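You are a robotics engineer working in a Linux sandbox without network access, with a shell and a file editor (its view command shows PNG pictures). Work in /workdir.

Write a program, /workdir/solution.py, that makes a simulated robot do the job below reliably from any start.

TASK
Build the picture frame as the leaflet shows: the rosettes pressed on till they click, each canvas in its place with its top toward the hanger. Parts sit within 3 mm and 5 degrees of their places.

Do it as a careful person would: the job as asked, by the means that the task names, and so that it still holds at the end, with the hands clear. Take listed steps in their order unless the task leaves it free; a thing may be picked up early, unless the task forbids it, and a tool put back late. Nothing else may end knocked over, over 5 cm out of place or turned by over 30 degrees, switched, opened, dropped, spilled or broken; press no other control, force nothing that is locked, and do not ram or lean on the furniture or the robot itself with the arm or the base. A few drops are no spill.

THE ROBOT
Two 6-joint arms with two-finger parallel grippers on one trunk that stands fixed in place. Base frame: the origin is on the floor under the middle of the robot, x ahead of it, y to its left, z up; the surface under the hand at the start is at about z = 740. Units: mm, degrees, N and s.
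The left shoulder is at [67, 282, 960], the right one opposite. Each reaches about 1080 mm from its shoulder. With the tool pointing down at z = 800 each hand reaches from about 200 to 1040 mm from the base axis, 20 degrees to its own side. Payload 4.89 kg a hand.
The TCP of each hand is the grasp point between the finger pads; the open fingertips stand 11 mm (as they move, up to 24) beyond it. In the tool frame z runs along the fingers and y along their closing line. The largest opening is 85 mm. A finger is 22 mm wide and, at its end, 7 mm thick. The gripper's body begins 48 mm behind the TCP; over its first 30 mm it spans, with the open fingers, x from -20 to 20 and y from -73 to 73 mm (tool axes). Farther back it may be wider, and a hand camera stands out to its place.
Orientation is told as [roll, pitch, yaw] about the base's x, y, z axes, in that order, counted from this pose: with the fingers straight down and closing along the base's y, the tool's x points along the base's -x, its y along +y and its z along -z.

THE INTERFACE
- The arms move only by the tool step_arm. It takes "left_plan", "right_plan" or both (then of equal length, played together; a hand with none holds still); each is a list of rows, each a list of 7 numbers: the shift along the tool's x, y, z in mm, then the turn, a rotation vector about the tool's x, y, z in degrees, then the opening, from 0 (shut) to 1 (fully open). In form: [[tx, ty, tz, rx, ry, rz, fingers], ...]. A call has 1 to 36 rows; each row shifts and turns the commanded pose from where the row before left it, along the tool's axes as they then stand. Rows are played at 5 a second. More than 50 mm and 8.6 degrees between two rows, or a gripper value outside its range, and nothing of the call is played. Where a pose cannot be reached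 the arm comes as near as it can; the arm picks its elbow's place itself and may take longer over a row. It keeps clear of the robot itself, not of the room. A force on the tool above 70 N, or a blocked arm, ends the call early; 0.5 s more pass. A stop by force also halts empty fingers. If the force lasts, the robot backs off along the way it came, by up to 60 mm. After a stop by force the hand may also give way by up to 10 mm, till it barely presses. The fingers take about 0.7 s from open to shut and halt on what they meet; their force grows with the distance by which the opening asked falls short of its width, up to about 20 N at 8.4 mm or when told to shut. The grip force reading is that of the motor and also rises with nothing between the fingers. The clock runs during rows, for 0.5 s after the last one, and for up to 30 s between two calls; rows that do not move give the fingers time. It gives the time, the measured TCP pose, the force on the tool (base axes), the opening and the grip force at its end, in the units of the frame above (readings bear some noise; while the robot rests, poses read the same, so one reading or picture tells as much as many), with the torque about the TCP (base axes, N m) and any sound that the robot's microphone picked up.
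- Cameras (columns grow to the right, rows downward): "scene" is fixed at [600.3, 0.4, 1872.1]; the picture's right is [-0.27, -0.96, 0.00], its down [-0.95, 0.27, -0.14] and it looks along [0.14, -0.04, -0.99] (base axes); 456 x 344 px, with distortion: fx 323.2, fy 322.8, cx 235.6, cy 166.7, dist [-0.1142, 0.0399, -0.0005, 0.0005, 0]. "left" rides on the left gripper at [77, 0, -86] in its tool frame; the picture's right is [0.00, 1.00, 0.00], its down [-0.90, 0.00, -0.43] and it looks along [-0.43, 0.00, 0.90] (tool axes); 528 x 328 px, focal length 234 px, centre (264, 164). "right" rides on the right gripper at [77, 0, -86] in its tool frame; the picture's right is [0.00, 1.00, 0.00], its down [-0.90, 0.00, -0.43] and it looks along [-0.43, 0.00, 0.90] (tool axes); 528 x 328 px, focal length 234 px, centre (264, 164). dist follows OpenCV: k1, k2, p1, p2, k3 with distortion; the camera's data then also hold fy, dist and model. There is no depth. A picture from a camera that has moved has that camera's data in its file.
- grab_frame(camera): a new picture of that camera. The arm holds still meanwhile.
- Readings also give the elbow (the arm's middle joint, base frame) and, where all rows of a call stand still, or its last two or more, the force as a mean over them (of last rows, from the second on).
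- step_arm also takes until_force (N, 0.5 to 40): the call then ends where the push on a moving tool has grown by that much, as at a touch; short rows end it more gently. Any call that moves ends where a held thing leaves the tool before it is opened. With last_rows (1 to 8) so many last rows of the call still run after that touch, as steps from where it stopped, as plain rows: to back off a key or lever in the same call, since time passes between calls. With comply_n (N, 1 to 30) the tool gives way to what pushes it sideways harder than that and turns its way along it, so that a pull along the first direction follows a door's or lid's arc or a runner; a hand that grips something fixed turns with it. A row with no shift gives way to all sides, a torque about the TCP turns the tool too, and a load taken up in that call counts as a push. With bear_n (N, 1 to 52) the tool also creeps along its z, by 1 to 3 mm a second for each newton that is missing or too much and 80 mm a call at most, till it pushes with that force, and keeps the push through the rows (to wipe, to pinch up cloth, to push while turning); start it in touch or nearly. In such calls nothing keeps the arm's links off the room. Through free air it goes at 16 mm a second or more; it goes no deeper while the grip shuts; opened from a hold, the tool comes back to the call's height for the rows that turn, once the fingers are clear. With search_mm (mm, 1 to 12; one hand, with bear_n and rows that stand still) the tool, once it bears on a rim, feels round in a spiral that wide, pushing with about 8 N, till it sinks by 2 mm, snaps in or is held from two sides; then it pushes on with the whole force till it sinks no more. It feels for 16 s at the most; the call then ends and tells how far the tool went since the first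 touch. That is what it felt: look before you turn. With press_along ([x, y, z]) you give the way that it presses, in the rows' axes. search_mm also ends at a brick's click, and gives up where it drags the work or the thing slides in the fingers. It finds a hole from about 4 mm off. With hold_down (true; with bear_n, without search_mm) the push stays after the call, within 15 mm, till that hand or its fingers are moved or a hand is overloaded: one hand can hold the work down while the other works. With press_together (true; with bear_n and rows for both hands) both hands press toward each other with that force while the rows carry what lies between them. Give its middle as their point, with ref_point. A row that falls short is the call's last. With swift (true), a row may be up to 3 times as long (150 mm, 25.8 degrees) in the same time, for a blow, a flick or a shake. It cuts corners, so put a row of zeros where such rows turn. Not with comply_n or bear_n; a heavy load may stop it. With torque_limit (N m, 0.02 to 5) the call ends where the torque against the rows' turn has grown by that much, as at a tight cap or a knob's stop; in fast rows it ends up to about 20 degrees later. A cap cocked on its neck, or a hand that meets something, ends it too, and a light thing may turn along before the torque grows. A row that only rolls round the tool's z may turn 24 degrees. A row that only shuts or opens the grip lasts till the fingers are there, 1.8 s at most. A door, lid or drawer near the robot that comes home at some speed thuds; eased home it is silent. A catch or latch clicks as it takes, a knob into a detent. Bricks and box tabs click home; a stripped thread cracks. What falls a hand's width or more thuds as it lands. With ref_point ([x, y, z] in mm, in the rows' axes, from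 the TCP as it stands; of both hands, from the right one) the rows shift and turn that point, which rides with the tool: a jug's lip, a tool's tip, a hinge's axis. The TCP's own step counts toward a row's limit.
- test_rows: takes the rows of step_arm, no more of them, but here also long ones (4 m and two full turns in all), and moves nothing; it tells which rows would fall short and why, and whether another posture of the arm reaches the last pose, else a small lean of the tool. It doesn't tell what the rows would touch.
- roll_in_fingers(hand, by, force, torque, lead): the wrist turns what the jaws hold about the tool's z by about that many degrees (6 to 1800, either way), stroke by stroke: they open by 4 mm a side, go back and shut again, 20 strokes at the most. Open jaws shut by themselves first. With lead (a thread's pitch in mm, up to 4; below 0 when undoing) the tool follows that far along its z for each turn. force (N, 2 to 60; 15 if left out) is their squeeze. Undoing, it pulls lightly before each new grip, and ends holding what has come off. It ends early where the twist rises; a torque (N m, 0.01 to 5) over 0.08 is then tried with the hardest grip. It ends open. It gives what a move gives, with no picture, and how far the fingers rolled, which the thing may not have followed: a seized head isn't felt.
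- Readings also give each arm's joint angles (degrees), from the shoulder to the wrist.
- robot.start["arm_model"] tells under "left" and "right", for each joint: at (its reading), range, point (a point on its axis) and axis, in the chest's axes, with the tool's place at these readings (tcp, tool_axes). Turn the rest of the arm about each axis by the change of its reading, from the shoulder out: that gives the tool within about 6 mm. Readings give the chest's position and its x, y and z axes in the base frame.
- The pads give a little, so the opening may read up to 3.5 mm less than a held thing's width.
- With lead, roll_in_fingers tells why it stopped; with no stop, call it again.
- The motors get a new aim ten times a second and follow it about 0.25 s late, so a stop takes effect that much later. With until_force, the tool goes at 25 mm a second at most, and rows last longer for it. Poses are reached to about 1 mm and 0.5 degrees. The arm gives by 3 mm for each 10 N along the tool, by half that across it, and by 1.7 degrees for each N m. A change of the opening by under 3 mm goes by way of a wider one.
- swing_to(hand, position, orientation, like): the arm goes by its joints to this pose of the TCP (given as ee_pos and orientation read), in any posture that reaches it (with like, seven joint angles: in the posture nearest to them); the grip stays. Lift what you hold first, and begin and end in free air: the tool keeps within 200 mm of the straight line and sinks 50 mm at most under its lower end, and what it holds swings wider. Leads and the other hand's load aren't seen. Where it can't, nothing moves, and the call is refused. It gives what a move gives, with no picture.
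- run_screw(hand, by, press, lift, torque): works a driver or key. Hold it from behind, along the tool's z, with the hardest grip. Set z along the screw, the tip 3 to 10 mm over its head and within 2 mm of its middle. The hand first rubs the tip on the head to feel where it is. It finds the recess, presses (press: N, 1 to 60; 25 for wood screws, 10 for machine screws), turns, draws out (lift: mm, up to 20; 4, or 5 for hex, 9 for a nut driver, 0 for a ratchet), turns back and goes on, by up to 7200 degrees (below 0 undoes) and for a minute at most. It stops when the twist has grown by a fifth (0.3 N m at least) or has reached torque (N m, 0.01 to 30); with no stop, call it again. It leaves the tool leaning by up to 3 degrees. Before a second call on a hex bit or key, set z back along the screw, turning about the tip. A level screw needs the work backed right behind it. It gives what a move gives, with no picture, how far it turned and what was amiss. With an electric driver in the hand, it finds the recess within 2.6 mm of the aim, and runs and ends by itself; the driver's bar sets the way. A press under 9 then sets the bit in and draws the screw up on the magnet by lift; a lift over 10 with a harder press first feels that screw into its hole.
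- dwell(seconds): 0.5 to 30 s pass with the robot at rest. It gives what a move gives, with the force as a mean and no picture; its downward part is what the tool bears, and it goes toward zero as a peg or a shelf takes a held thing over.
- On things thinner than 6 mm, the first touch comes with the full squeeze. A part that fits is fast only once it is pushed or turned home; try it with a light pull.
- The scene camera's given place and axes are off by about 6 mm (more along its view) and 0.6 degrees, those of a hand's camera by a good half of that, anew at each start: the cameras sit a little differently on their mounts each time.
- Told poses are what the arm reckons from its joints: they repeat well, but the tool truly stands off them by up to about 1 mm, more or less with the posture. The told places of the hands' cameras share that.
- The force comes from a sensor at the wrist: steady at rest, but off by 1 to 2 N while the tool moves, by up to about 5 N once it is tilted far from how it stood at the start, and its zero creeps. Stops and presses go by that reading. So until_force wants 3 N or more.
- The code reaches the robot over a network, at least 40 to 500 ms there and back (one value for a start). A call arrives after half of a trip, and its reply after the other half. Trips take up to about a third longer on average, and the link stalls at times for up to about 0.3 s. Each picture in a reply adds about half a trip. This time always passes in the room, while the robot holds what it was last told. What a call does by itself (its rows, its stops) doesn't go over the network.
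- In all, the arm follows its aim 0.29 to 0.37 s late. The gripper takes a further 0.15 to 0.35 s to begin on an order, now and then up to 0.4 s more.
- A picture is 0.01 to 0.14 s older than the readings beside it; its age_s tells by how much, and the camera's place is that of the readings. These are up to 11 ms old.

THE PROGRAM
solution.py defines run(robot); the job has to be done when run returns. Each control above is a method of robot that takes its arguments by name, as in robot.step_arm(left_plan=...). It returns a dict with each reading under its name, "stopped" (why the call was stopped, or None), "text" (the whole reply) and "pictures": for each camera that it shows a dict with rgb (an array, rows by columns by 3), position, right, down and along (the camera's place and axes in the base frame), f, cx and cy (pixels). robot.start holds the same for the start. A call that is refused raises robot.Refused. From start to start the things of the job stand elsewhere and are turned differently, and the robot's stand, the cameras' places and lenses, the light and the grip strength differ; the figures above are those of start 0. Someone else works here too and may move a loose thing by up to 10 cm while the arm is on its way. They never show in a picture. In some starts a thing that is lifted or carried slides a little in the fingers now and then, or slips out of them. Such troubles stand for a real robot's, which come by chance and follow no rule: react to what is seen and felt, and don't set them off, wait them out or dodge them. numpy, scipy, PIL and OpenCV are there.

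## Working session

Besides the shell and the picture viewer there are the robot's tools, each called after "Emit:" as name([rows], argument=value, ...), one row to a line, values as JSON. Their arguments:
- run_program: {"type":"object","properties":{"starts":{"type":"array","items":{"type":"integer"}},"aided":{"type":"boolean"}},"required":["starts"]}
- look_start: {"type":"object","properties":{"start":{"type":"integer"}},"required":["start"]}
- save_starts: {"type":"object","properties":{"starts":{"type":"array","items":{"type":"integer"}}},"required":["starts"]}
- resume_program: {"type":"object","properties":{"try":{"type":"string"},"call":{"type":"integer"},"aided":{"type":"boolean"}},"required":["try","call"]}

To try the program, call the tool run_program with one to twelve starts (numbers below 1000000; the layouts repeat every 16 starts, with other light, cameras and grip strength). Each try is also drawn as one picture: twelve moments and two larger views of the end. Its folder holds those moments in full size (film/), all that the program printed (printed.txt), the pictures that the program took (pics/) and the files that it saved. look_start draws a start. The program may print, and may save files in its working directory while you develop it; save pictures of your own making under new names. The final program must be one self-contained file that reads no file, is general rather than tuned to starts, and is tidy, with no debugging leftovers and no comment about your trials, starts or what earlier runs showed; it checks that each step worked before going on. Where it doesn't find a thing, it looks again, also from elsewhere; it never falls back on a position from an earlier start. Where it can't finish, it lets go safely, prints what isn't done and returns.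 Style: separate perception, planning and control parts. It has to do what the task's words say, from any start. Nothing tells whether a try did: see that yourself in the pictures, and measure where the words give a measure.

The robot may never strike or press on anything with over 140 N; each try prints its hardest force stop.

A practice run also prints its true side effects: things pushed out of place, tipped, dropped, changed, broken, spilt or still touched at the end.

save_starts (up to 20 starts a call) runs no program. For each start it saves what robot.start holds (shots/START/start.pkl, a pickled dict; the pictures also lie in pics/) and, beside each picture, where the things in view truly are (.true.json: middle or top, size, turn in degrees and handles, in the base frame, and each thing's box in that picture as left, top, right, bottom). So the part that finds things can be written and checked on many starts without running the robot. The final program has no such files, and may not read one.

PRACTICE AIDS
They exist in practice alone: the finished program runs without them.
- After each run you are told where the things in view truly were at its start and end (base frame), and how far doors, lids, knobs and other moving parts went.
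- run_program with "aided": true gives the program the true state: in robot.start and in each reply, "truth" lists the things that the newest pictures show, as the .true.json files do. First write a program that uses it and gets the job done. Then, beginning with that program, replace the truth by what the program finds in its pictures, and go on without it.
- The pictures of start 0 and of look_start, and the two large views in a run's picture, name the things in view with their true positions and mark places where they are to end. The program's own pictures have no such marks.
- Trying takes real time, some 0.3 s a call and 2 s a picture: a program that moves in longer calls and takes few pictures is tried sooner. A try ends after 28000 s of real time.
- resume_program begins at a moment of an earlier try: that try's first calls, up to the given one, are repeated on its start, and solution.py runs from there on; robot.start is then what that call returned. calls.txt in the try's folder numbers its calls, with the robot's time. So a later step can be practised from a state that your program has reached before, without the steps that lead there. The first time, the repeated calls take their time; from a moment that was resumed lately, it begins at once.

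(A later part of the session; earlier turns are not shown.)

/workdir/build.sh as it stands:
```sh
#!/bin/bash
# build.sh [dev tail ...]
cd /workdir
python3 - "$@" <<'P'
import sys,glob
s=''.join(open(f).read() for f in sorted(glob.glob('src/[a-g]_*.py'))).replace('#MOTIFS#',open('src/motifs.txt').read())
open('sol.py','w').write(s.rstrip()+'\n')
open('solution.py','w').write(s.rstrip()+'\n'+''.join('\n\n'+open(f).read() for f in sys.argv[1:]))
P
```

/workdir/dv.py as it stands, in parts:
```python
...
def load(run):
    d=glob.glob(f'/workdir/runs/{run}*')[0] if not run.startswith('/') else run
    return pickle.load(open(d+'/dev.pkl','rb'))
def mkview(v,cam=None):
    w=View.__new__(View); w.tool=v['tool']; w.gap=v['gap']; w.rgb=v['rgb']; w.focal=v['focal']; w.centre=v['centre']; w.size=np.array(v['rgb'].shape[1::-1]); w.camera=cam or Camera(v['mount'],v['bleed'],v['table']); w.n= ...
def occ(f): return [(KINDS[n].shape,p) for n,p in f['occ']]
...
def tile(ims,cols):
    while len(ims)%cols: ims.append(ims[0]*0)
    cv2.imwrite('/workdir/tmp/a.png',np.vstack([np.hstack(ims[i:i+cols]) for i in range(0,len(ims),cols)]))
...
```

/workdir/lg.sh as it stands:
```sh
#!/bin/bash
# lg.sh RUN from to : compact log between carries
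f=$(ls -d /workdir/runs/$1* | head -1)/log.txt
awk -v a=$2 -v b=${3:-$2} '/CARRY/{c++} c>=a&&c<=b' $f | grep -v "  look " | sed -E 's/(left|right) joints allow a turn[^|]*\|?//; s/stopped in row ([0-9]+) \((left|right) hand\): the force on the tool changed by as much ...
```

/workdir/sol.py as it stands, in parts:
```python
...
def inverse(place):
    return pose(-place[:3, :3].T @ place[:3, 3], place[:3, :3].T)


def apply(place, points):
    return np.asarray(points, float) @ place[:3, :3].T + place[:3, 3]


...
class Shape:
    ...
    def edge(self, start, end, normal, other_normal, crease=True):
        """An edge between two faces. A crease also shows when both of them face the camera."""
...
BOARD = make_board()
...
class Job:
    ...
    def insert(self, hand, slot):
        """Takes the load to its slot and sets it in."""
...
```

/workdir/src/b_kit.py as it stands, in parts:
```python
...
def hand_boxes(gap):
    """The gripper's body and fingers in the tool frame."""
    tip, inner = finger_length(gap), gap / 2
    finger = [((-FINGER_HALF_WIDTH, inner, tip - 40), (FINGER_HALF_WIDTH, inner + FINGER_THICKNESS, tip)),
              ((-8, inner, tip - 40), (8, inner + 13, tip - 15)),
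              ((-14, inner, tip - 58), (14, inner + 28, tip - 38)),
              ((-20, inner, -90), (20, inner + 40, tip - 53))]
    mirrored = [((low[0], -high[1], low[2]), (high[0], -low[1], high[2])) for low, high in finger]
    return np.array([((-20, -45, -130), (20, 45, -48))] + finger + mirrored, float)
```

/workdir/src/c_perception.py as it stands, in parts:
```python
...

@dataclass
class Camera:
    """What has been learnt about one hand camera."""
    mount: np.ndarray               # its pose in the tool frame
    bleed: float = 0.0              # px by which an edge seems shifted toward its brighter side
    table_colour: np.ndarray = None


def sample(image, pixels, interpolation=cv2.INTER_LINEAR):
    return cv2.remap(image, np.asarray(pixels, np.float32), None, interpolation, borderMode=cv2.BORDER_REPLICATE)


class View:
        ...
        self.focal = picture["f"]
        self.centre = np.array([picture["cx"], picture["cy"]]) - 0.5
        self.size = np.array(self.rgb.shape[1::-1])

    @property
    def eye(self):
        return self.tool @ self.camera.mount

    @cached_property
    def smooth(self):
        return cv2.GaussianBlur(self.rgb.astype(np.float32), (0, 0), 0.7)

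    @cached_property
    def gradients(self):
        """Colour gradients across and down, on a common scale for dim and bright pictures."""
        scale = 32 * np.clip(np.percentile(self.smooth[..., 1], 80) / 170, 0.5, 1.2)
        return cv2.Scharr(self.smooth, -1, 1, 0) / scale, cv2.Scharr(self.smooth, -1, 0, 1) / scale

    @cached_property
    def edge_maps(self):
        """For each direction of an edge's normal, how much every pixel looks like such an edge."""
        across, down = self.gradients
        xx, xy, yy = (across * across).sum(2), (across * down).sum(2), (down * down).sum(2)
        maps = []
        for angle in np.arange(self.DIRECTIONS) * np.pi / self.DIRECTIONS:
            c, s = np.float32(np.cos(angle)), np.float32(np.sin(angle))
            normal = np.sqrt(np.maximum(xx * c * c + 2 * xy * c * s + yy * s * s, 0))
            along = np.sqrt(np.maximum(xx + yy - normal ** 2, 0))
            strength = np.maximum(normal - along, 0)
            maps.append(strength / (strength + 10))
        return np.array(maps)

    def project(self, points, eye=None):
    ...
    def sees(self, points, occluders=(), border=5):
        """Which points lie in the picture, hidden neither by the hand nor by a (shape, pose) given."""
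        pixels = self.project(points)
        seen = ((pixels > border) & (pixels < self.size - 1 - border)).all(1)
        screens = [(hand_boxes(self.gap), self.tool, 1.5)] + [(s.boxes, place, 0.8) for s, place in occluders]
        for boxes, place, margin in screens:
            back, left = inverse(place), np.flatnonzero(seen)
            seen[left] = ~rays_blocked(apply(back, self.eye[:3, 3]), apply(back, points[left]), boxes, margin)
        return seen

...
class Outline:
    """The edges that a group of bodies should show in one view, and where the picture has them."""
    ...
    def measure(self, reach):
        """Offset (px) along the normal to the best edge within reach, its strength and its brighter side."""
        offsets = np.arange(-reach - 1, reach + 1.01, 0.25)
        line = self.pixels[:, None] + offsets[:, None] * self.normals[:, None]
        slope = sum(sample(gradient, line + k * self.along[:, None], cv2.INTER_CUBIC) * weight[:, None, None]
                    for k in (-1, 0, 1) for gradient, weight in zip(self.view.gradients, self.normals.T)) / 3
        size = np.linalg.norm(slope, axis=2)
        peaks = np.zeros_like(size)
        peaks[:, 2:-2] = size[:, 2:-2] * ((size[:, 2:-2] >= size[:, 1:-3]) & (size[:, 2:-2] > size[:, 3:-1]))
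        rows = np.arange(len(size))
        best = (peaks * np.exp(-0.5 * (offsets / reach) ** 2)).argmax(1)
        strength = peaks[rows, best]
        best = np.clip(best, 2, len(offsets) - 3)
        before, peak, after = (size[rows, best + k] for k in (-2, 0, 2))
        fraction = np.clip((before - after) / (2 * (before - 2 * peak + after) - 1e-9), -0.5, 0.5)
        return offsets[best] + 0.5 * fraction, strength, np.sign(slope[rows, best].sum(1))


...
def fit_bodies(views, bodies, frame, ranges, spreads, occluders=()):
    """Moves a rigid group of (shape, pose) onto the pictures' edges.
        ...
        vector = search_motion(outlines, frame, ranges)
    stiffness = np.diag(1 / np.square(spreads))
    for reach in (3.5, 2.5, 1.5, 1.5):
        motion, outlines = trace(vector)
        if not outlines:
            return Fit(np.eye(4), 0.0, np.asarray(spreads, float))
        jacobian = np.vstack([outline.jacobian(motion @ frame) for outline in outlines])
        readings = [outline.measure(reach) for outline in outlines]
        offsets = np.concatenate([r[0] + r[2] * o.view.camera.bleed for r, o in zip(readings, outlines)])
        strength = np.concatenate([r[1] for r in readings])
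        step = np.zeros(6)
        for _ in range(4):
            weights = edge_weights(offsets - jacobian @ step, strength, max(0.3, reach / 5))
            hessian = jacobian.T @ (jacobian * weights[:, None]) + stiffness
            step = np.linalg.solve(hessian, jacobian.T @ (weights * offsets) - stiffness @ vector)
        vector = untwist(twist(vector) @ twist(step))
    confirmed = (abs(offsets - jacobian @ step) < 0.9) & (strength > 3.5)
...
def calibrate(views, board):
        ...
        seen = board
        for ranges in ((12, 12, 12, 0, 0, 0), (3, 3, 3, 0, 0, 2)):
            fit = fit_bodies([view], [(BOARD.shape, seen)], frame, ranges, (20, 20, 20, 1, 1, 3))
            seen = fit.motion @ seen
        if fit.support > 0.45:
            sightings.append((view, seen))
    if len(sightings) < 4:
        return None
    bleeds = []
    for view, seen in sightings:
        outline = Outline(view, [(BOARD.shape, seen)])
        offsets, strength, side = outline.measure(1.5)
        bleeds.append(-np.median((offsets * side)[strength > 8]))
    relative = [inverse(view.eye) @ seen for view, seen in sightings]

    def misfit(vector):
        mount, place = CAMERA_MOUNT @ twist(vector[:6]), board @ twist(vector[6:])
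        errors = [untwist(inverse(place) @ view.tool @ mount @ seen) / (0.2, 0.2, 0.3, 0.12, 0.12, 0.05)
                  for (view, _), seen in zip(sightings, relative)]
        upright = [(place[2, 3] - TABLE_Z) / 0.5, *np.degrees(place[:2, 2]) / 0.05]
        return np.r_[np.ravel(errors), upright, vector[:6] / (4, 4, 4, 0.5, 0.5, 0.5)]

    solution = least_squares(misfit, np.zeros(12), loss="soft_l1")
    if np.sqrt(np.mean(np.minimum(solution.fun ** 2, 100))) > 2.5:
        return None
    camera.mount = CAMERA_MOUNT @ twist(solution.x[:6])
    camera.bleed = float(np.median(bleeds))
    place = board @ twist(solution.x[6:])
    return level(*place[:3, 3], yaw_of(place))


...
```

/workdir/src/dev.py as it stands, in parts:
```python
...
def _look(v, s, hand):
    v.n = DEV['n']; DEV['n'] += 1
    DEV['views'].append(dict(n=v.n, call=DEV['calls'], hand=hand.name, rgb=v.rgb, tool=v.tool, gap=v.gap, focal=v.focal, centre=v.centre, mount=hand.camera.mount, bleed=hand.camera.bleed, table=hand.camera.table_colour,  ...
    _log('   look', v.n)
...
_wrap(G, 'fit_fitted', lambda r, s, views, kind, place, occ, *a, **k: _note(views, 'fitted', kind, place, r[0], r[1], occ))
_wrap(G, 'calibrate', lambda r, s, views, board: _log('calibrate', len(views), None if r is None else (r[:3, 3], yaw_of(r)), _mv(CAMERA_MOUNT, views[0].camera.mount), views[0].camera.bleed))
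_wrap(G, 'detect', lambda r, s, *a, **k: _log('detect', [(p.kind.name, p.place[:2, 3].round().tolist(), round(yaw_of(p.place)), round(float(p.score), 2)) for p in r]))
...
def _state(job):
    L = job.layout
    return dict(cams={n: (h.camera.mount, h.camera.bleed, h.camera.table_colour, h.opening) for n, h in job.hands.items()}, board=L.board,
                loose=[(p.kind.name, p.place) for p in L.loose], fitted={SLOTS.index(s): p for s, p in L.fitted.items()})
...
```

View /workdir/tmp/a.png

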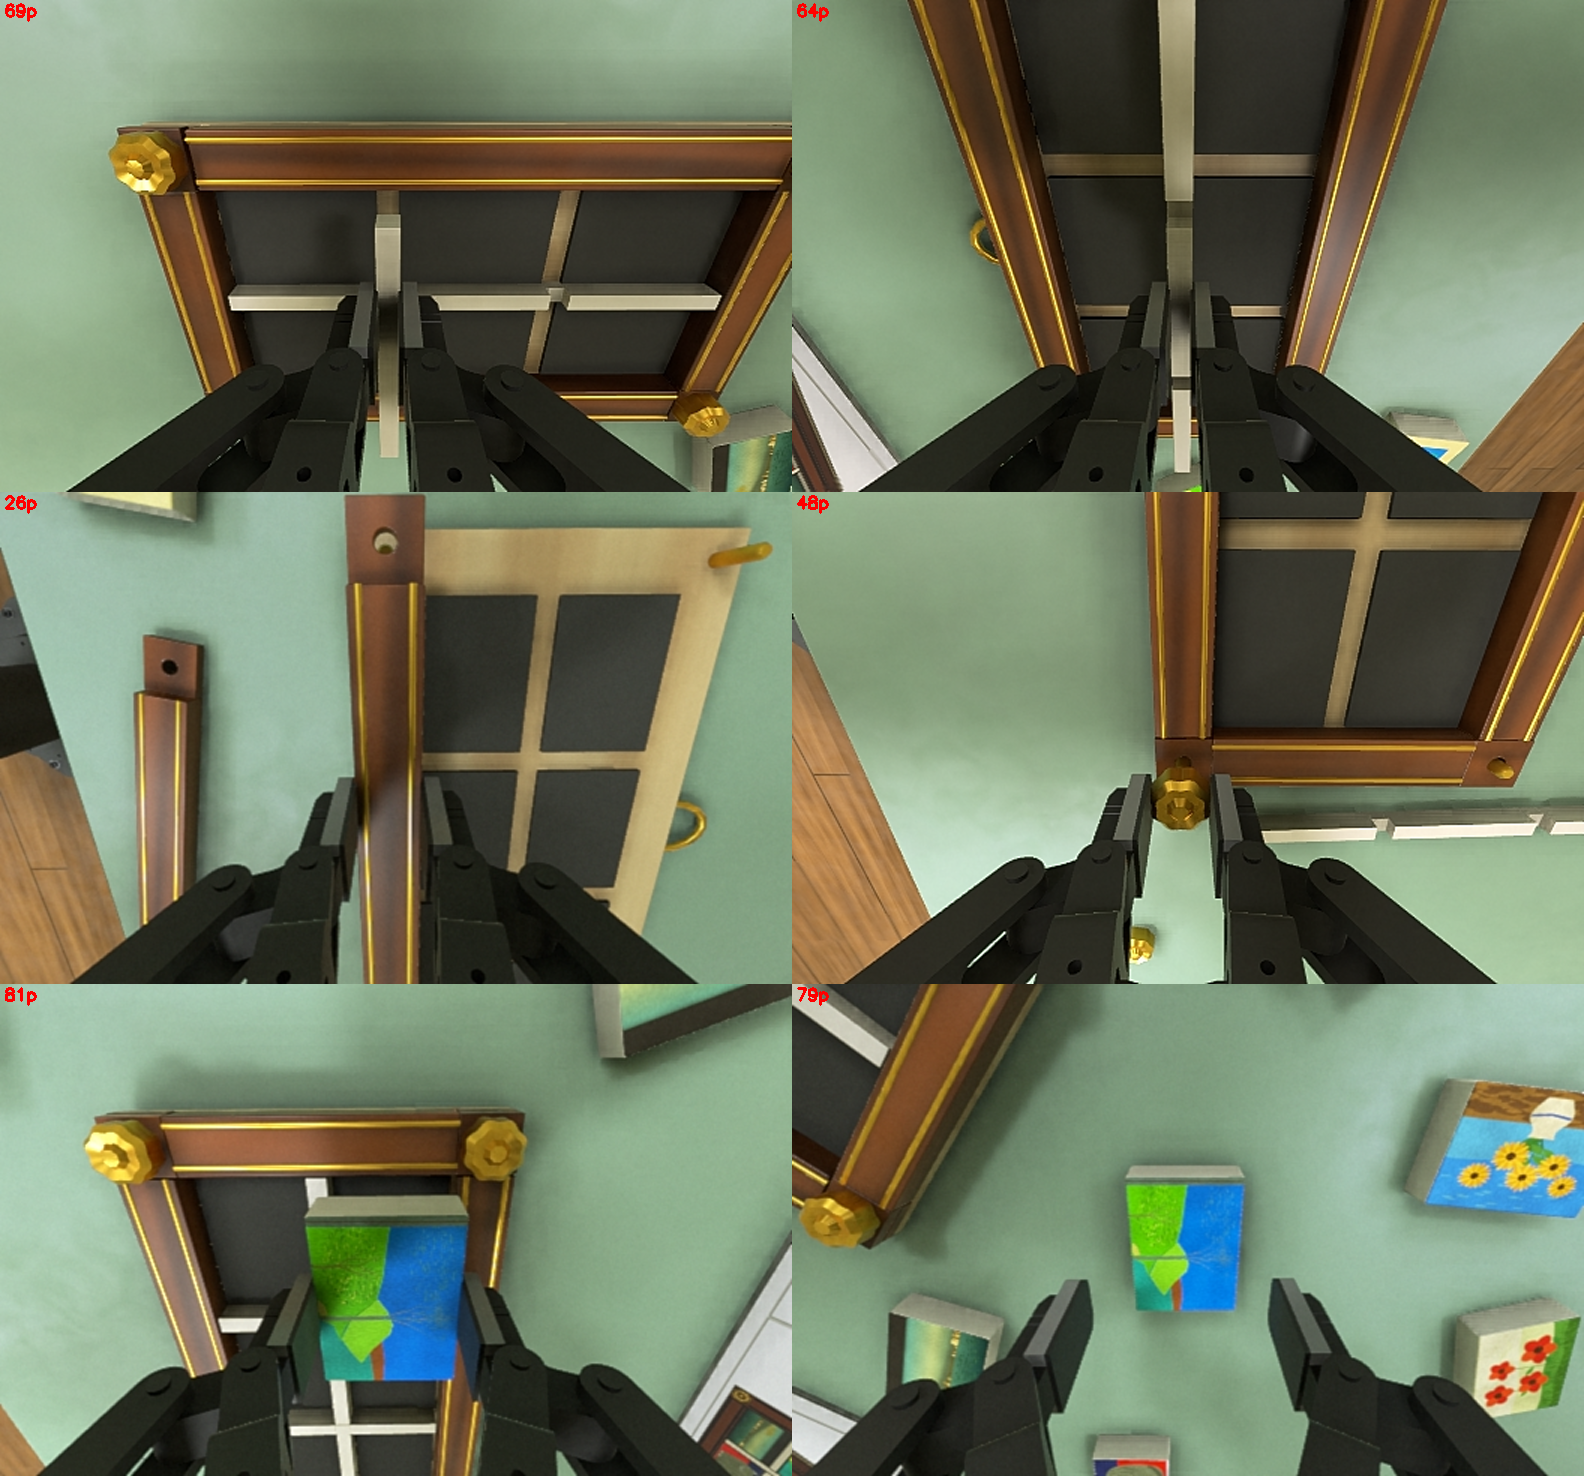

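```bash
cd /workdir; python3 dv.py 011_start9 2 2 96 105 69 74; ./lg.sh 011_start9 17 17 | head -60; python3 - <<'P'
import json
for t in json.load(open('/workdir/shots/9/pics/000_scene.true.json')) if False else []: print(t)
import glob
f=glob.glob('/workdir/shots/9/**/*scene*.true.json',recursive=True); d=json.load(open(f[0]))
for t in (d if isinstance(d,list) else d.get('things',d)): print({k:v for k,v in t.items() if k in('name','size')})
P
```

```text
[299] CARRY poppy canvas [760.13 494.17] left x0 yaw0 lean0 side0 w50 slack 14.0 -> poppy canvas cost 0.26 real 927s
[300] 13 t 585.7 [759.5,493.8,815.7] [0.2,0.1,-123.7] F [0.5,0.3,0.8] gap 63.6 
[301] lying poppy canvas [94] sup 0.92 moved [0.57 0.03 0. 0. 0. 0.07] at [759.84 493.67 740. ] -123.5
[301] motif poppy canvas [0.95 0.93]
[302] 2 t 587.3 [760.3,493.8,798.2] [-0.4,0.2,-123.1] F [0.1,0.3,1.1] gap 63.6 
[303] 6 {uf8} t 589.2 [760.0,493.3,770.5] [0.1,-0.3,-123.7] F [-0.1,0.6,1.1] gap 63.6 
[304] lying poppy canvas [95] sup 0.78 moved [-0.33 -0.16 0. 0. 0. 0.4 ] at [759.88 494.04 740. ] -123.1
[304] motif poppy canvas [0.95 0.93]
[305] 1 t 591.5 [760.0,493.2,770.0] [0.1,-0.3,-123.7] F [0.0,0.3,1.3] gap 49.9 
[306] 4 t 593.1 [759.6,493.1,812.3] [0.1,-0.3,-123.7] F [-0.4,0.7,0.8] gap 49.9 
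[307] 17 t 597.2 [806.1,-26.3,812.5] [0.0,0.1,-90.5] F [0.1,0.9,1.1] gap 49.9 
[308] held poppy canvas [96] sup 0.90 moved [ 0.43 -0.1 0. -0.22 0.28 0.1 ] at [805.98 -26.07 782.01] -90.3
[308] board board [96] sup 0.74 moved [-0.8 -0.15 1. 0.19 -0.05 0.15] at [836.88 54.59 741.11] -90.4
[309] 3 t 599.1 [806.0,-24.9,796.2] [0.0,0.1,-90.3] F [-0.1,0.4,1.0] gap 49.9 
[309] miss [0.14 0.45 0.18] 0.14
[310] 3 t 600.5 [806.0,-25.2,796.1] [0.0,0.1,-90.4] F [0.0,0.3,0.9] gap 49.9 
[310] miss [0.14 0.15 0.08] 0.08
[311] 6 {uf5.0} t 602.3 [805.9,-25.3,791.1] [0.2,-0.1,-90.4] F [0.0,0.9,1.6] gap 49.9 TOUCH@6
[311] height 9.0
[312] 4 {'bear_n': 10,'search_mm': 4,'press_along': [0.001745328365898309,-0.0034906460986589448,0.9999923845803574]} t 619.6 [807.9,-23.7,790.7] [0.7,-0.2,-91.3] F [1.1,1.2,7.6] gap 49.9 the left tool went since the first touch: 
[313] held poppy canvas [97] sup 0.83 moved [ 0.19 -0.01 1.46 -0.26 -2. 0.32] at [808.11 -23.81 761.67] -91.0
[313] height 11.2
[314] 3 t 621.3 [806.7,-25.0,807.6] [0.2,0.0,-90.9] F [0.3,0.4,0.4] gap 49.9 
[315] held poppy canvas [98] sup 0.92 moved [-0.22 0.03 -1.39 0.32 1.93 -0.43] at [806.72 -24.83 777.17] -91.0
[315] board board [98] sup 0.54 moved [-1.95 -0.35 -1.46 -0.16 -0.29 -0.03] at [836.54 56.54 739.66] -90.5
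[316] 2 t 623.0 [805.6,-22.7,795.3] [0.0,-0.4,-90.4] F [0.0,0.5,1.1] gap 49.9 
[316] miss [0.1 0.34 0.31] 0.03
[317] 6 {uf5.0} t 624.9 [805.7,-23.0,790.9] [0.0,-0.4,-90.4] F [0.0,0.5,2.0] gap 49.9 TOUCH@6
[317] height 9.8
[318] 4 {'bear_n': 10,'search_mm': 4,'press_along': [0.0069812602979615525,-4.336808689942018e-19,0.9999756307053949]} t 642.3 [806.8,-19.7,790.4] [0.6,-0.8,-87.4] F [0.5,1.1,8.8] gap 49.9 the left tool went since the first touch:
[319] held poppy canvas [99] sup 0.84 moved [ 0.29 0.05 -0.31 0.17 -0.25 0.12] at [807.08 -20.23 759.67] -87.3
[319] height 9.6
[320] 3 t 644.0 [805.7,-20.0,809.5] [0.1,-0.5,-87.3] F [-0.3,0.4,0.4] gap 49.9 
[321] held poppy canvas [100] sup 0.91 moved [-0.56 -0.05 0.69 -0.39 0.81 -0.46] at [805.69 -19.85 779.44] -87.7
[321] board board [100] sup 0.54 moved [-4.15 -0.67 -0.08 0.01 0.08 0.65] at [835.9 60.69 739.56] -89.8
[322] 2 t 645.7 [805.1,-18.9,795.4] [0.2,-1.3,-89.5] F [0.1,0.5,1.1] gap 49.9 
[322] miss [-0.56 0.16 1. ] 0.03
[323] 3 t 647.1 [806.3,-19.6,794.2] [0.2,-1.3,-89.5] F [-0.2,0.4,1.0] gap 49.9 
[323] miss [ 0.64 -0.54 -0.2 ] 0.03
[324] 3 t 648.4 [805.5,-18.9,794.2] [0.2,-1.3,-89.5] F [0.0,1.0,1.0] gap 49.9 
[324] miss [-0.16 0.16 -0.2 ] 0.03
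[325] 6 {uf5.0} t 650.4 [805.8,-18.7,784.0] [0.2,-1.3,-89.5] F [-0.2,0.5,0.8] gap 49.9 
[325] height 3.7
[326] held poppy canvas [101] sup 0.91 moved [ 0.27 -0.01 -0.38 0.46 -0.5 0.52] at [805.8 -19.23 753.57] -89.4
[326] height 3.7
[327] 1 t 652.5 [805.8,-18.7,784.1] [0.2,-1.3,-89.5] F [-0.2,0.5,1.2] gap 52.8 
[328] 3 t 653.9 [805.2,-19.2,813.8] [0.2,-1.3,-89.5] F [-0.2,0.3,0.7] gap 52.8 
[329] board board [102] sup 0.57 moved [-0.29 0.32 0.08 -0.02 0.08 0.04] at [836.22 60.98 739.64] -89.8
[329] fitted poppy canvas [102] sup 0.74 moved [-0.66 -0.96 1.52 0.11 0.08 0.24] at [805.1 -18.34 752.04] -89.5
{'name': 'backing board', 'size': [279.0, 182.0, 29.0]}
{'name': 'long frame rail', 'size': [279.0, 23.0, 14.0]}
{'name': 'short frame rail', 'size': [159.0, 23.0, 14.0]}
{'name': 'long frame rail', 'size': [279.0, 23.0, 14.0]}
{'name': 'short frame rail', 'size': [159.0, 23.0, 14.0]}
{'name': 'long divider', 'size': [229.0, 8.0, 13.0]}
{'name': 'short divider', 'size': [110.0, 8.0, 13.0]}
{'name': 'short divider', 'size': [110.0, 8.0, 13.0]}
{'name': 'small hill canvas', 'size': [70.0, 50.0, 18.0]}
{'name': 'small palm canvas', 'size': [70.0, 50.0, 18.0]}
{'name': 'small sunflower canvas', 'size': [70.0, 50.0, 18.0]}
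{'name': 'small harbour canvas', 'size': [70.0, 50.0, 18.0]}
{'name': 'small cat canvas', 'size': [70.0, 50.0, 18.0]}
{'name': 'small poppy canvas', 'size': [70.0, 50.0, 18.0]}
{'name': 'corner rosette', 'size': [23.0, 23.0, 14.0]}
{'name': 'corner rosette', 'size': [23.0, 23.0, 14.0]}
```

View /workdir/tmp/a.png

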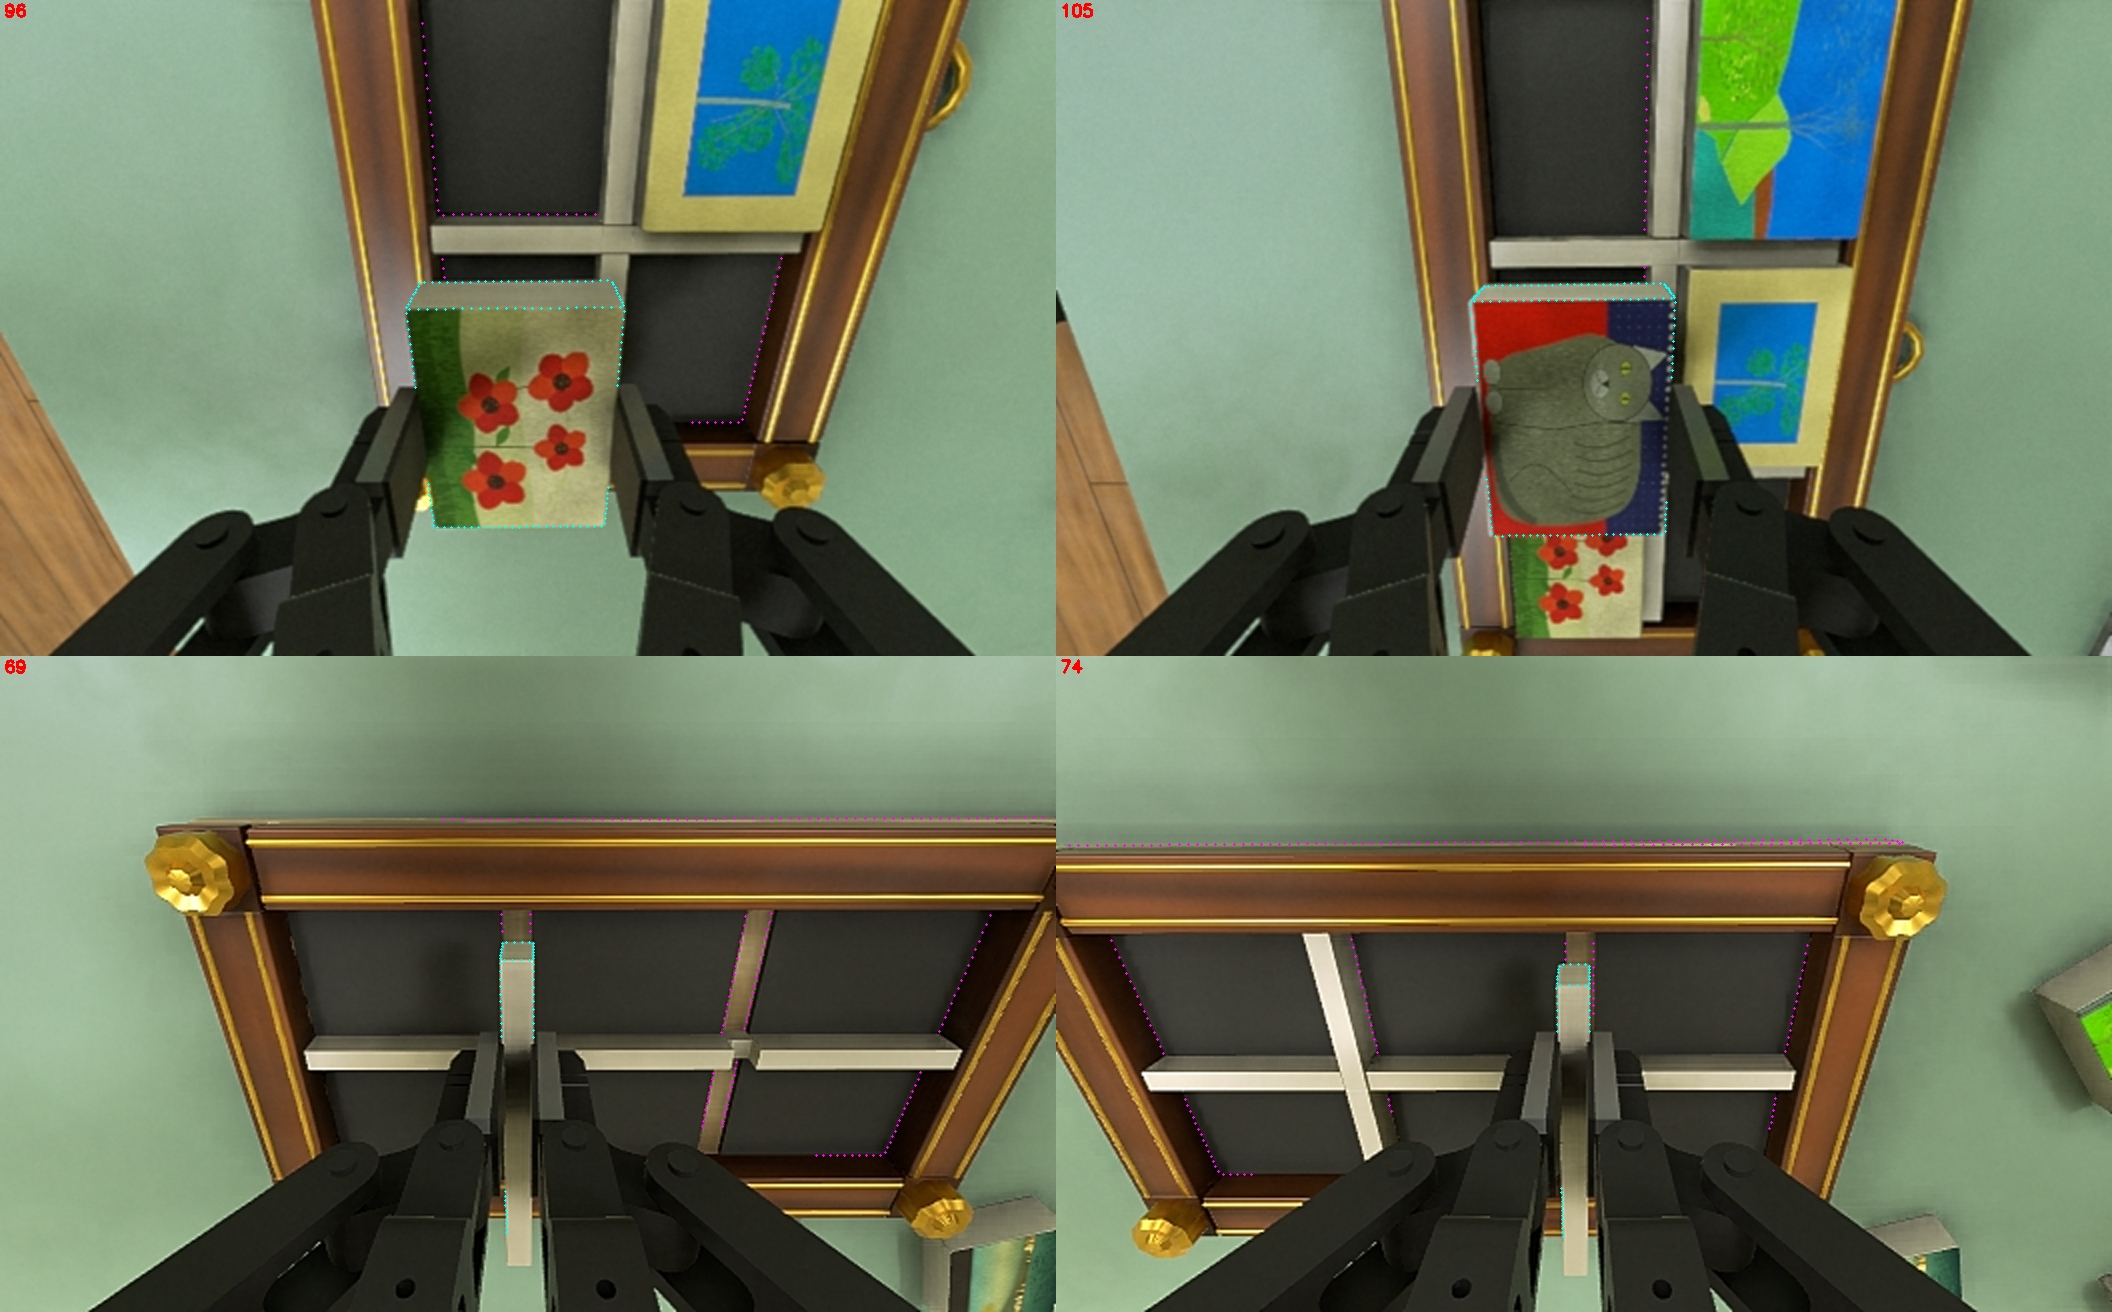

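```bash
cd /workdir; grep -h calibrate runs/011*/log.txt; grep -h -A1 "lying" runs/011_start0/log.txt | grep -v lying | head -0; for r in 0 7 9 15; do awk '/CARRY/{k=$3" "$4} /step (left|right) 1  t/{print k, $NF, $(NF-1)}' runs/011_start$r/log.txt | head -0; grep -E "CARRY|step (left|right) 4  t" runs/011_start$r/log.txt | awk '/CARRY/{k=$3" "$4;next}{for(i=1;i<NF;i++) if($i=="gap") print k,$(i+1)}' | sort | uniq | tr '\n' ';'; echo; done
```

```text
[34] calibrate 8 (array([895.13, -49.66, 740.45]), np.float64(90.01215169088226)) [-1.78 -0.41  1.72  0.09 -0.15  0.17] 0.3149758576744204
[51] calibrate 8 (array([895.3 , -50.6 , 739.83]), np.float64(90.06540750374104)) [-3.19 -1.18 -7.92 -0.13 -0.02  0.01] 0.12215972100973158
[34] calibrate 8 (array([861.57, -48.55, 739.87]), np.float64(86.69714252120528)) [ 1.31  0.86 -6.91  0.15  0.12 -0.12] 0.1939251287414555
[51] calibrate 8 (array([861.44, -49.  , 740.22]), np.float64(86.53629463837046)) [-0.85 -2.13 -0.42  0.06 -0.13 -0.13] 0.2740523184478803
[34] calibrate 8 (array([861.41, -45.52, 740.29]), np.float64(91.27664352841683)) [-0.88 -0.97  1.56 -0.08 -0.1  -0.12] 0.23360939937838912
[51] calibrate 8 (array([861.1, -45.6, 740.4]), np.float64(91.28110426636991)) [ 0.82  1.48  2.66 -0.29 -0.19  0.13] 0.18934381723778154
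[34] calibrate 8 (array([841.95,  55.62, 739.87]), np.float64(89.63424779768619)) [ 2.74  1.52  0.05  0.35 -0.09 -0.05] 0.1539402399743023
[51] calibrate 8 (array([842.46,  55.64, 740.53]), np.float64(89.92245009796012)) [ 2.53 -0.79  0.14 -0.24  0.14  0.32] 0.23976584672001092
long divider 15.2;long divider 8.2;long rail 23.0;long rail 23.8;rosette [ 22.2;rosette [ 84.6;short rail 23.0;short rail 23.8;
long divider 14.8;long divider 8.1;long rail 23.2;rosette [ 22.3;rosette [ 85.3;short rail 23.2;short rail 23.5;short rail 30.4;
cat canvas 49.9;hill canvas 49.9;hill canvas 85.2;long divider 7.9;long rail 23.2;long rail 23.6;palm canvas 49.9;poppy canvas 49.9;rosette [ 22.3;short divider 7.9;short rail 23.2;short rail 37.2;sunflower canvas 49.9;
long divider 8.0;long rail 23.1;long rail 23.6;long rail 85.2;rosette [ 22.4;rosette [ 85.2;short divider 8.0;short rail 23.1;short rail 37.2;
```

```bash
cd /workdir; cat > tmp/g1.py <<'P'
import sys; sys.path.insert(0,'/workdir')
from dv import *
import re
np.set_printoptions(precision=2,suppress=True,linewidth=200)
for r in ('011_start0','011_start7','011_start9','011_start15'):
    D=load(r); st=D['states'][min(D['states'])]; board=st['board']
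    for name,idx in (('right',range(8,16)),('left',range(16,24))):
        out=[]
        for g in (1,1.6,2.2):
            cam=Camera(st['cams'][name][0],0.0,None); res=[]
            for i in idx:
                w=mkview(D['views'][i],cam)
                lin=255*(w.rgb.astype(np.float32)/255)**g
                w.__dict__['smooth']=cv2.GaussianBlur(lin,(0,0),0.7)
                f=fit_bodies([w],[(BOARD.shape,board)],board,(1.5,1.5,0,0,0,0),(5,5,.5,.1,.1,2))
                o=Outline(w,[(BOARD.shape,f.motion@board)]); off,s,side=o.measure(1.5)
                loc=apply(inverse(f.motion@board),o.points); pad=(abs(loc[:,0])<116)&(abs(loc[:,1])<56)&(loc[:,2]>10)
                k=pad&(s>8); res.append(-np.median((off*side)[k]))
            out.append(np.median(res))
        print(r,name,np.array(out))
P
python3 tmp/g1.py
```

```text
011_start0 right [0.32 0.23 0.14]
011_start0 left [0.13 0.13 0.13]
011_start7 right [0.24 0.18 0.1 ]
011_start7 left [0.18 0.16 0.13]
011_start9 right [0.17 0.15 0.12]
011_start9 left [0.25 0.18 0.11]
011_start15 right [0.21 0.17 0.13]
011_start15 left [0.27 0.2  0.11]
```

```bash
cd /workdir; python3 - <<'P'
import re
s=open('src/c_perception.py').read()
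s=s.replace('''    bleed: float = 0.0              # px by which an edge seems shifted toward its brighter side
''','')
old=s[s.index('    @cached_property\n    def gradients'):s.index('    @cached_property\n    def edge_maps')]
new='''    @cached_property
    def exposure(self):
        return np.clip(np.percentile(self.smooth[..., 1], 80) / 170, 0.5, 1.2)

    @cached_property
    def light_gradients(self):
        """Gradients of the linear light, across and down. In these, blur does not shift an edge."""
        light = cv2.GaussianBlur((self.rgb.astype(np.float32) / 255) ** GAMMA, (0, 0), 0.7)
        return cv2.Scharr(light, -1, 1, 0) / 32, cv2.Scharr(light, -1, 0, 1) / 32

    @cached_property
    def gain(self):
        """Turns a step of linear light into one of grey levels, alike for dim and bright pictures."""
        grey = np.maximum(cv2.GaussianBlur(self.smooth, (0, 0), 2.0), 40) / 255
        return (255 / GAMMA / grey ** (GAMMA - 1) / self.exposure).astype(np.float32)

'''
s=s.replace(old,new)
s=s.replace("        across, down = self.gradients\n","        across, down = (cv2.Scharr(self.smooth, -1, *order) / (32 * self.exposure) for order in ((1, 0), (0, 1)))\n")
s=s.replace("zip(self.view.gradients, self.normals.T)) / 3\n        size = np.linalg.norm(slope, axis=2)","zip(self.view.light_gradients, self.normals.T)) / 3\n        size = np.linalg.norm(slope * sample(self.view.gain, self.pixels[:, None]), axis=2)")
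s=s.replace("r[0] + r[2] * o.view.camera.bleed for r, o in zip(readings, outlines)","r[0] for r in readings")
s=s.replace('''    bleeds = []
    for view, seen in sightings:
        outline = Outline(view, [(BOARD.shape, seen)])
        offsets, strength, side = outline.measure(1.5)
        bleeds.append(-np.median((offsets * side)[strength > 8]))
''','').replace("    camera.bleed = float(np.median(bleeds))\n","")
s=s.replace("screens = [(hand_boxes(self.gap), self.tool, 1.5)]","screens = [(hand_boxes(self.gap + 2.2), self.tool, 1.5)]")
s=s.replace('''@dataclass
class Camera:''','''GAMMA = 2.2


@dataclass
class Camera:''')
open('src/c_perception.py','w').write(s)
s=open('src/b_kit.py').read()
s=s.replace("((-20, -45, -130), (20, 45, -48))","((-20, -45, -130), (20, 45, -62))")
open('src/b_kit.py','w').write(s)
s=open('src/dev.py').read()
s=s.replace("bleed=hand.camera.bleed, ","").replace(", views[0].camera.bleed","").replace("h.camera.bleed","0")
open('src/dev.py','w').write(s)
s=open('dv.py').read()
s=s.replace("Camera(v['mount'],v['bleed'],v['table'])","Camera(v['mount'],v['table'])")
open('dv.py','w').write(s)
P
./build.sh src/dev.py
cat > tmp/hb.py <<'P'
import sys; sys.path.insert(0,'/workdir')
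from dv import *
ims=[]
for r,n in (('011_start9',69),('011_start9',26),('011_start9',81),('011_start9',79),('011_start0',62),('011_start9',9)):
    D=load(r); w=mkview(D['views'][n],Camera(D['states'][min(D['states'])]['cams'][D['views'][n]['hand']][0]))
    u,v=np.meshgrid(np.arange(528),np.arange(328)); pts=apply(w.eye,np.dstack([(u-w.centre[0])/w.focal,(v-w.centre[1])/w.focal,np.ones_like(u)]).reshape(-1,3)*200)
    m=np.concatenate([w.sees(p,border=-1) for p in np.array_split(pts,8)]).reshape(328,528).astype(np.uint8)
    im=cv2.resize(w.rgb[...,::-1],None,fx=1.5,fy=1.5); c,_=cv2.findContours(cv2.resize(1-m,None,fx=1.5,fy=1.5),cv2.RETR_LIST,1); cv2.drawContours(im,c,-1,(0,0,255),1); ims.append(im)
tile(ims,2)
P
python3 tmp/hb.py
```

```text
(no output)
```

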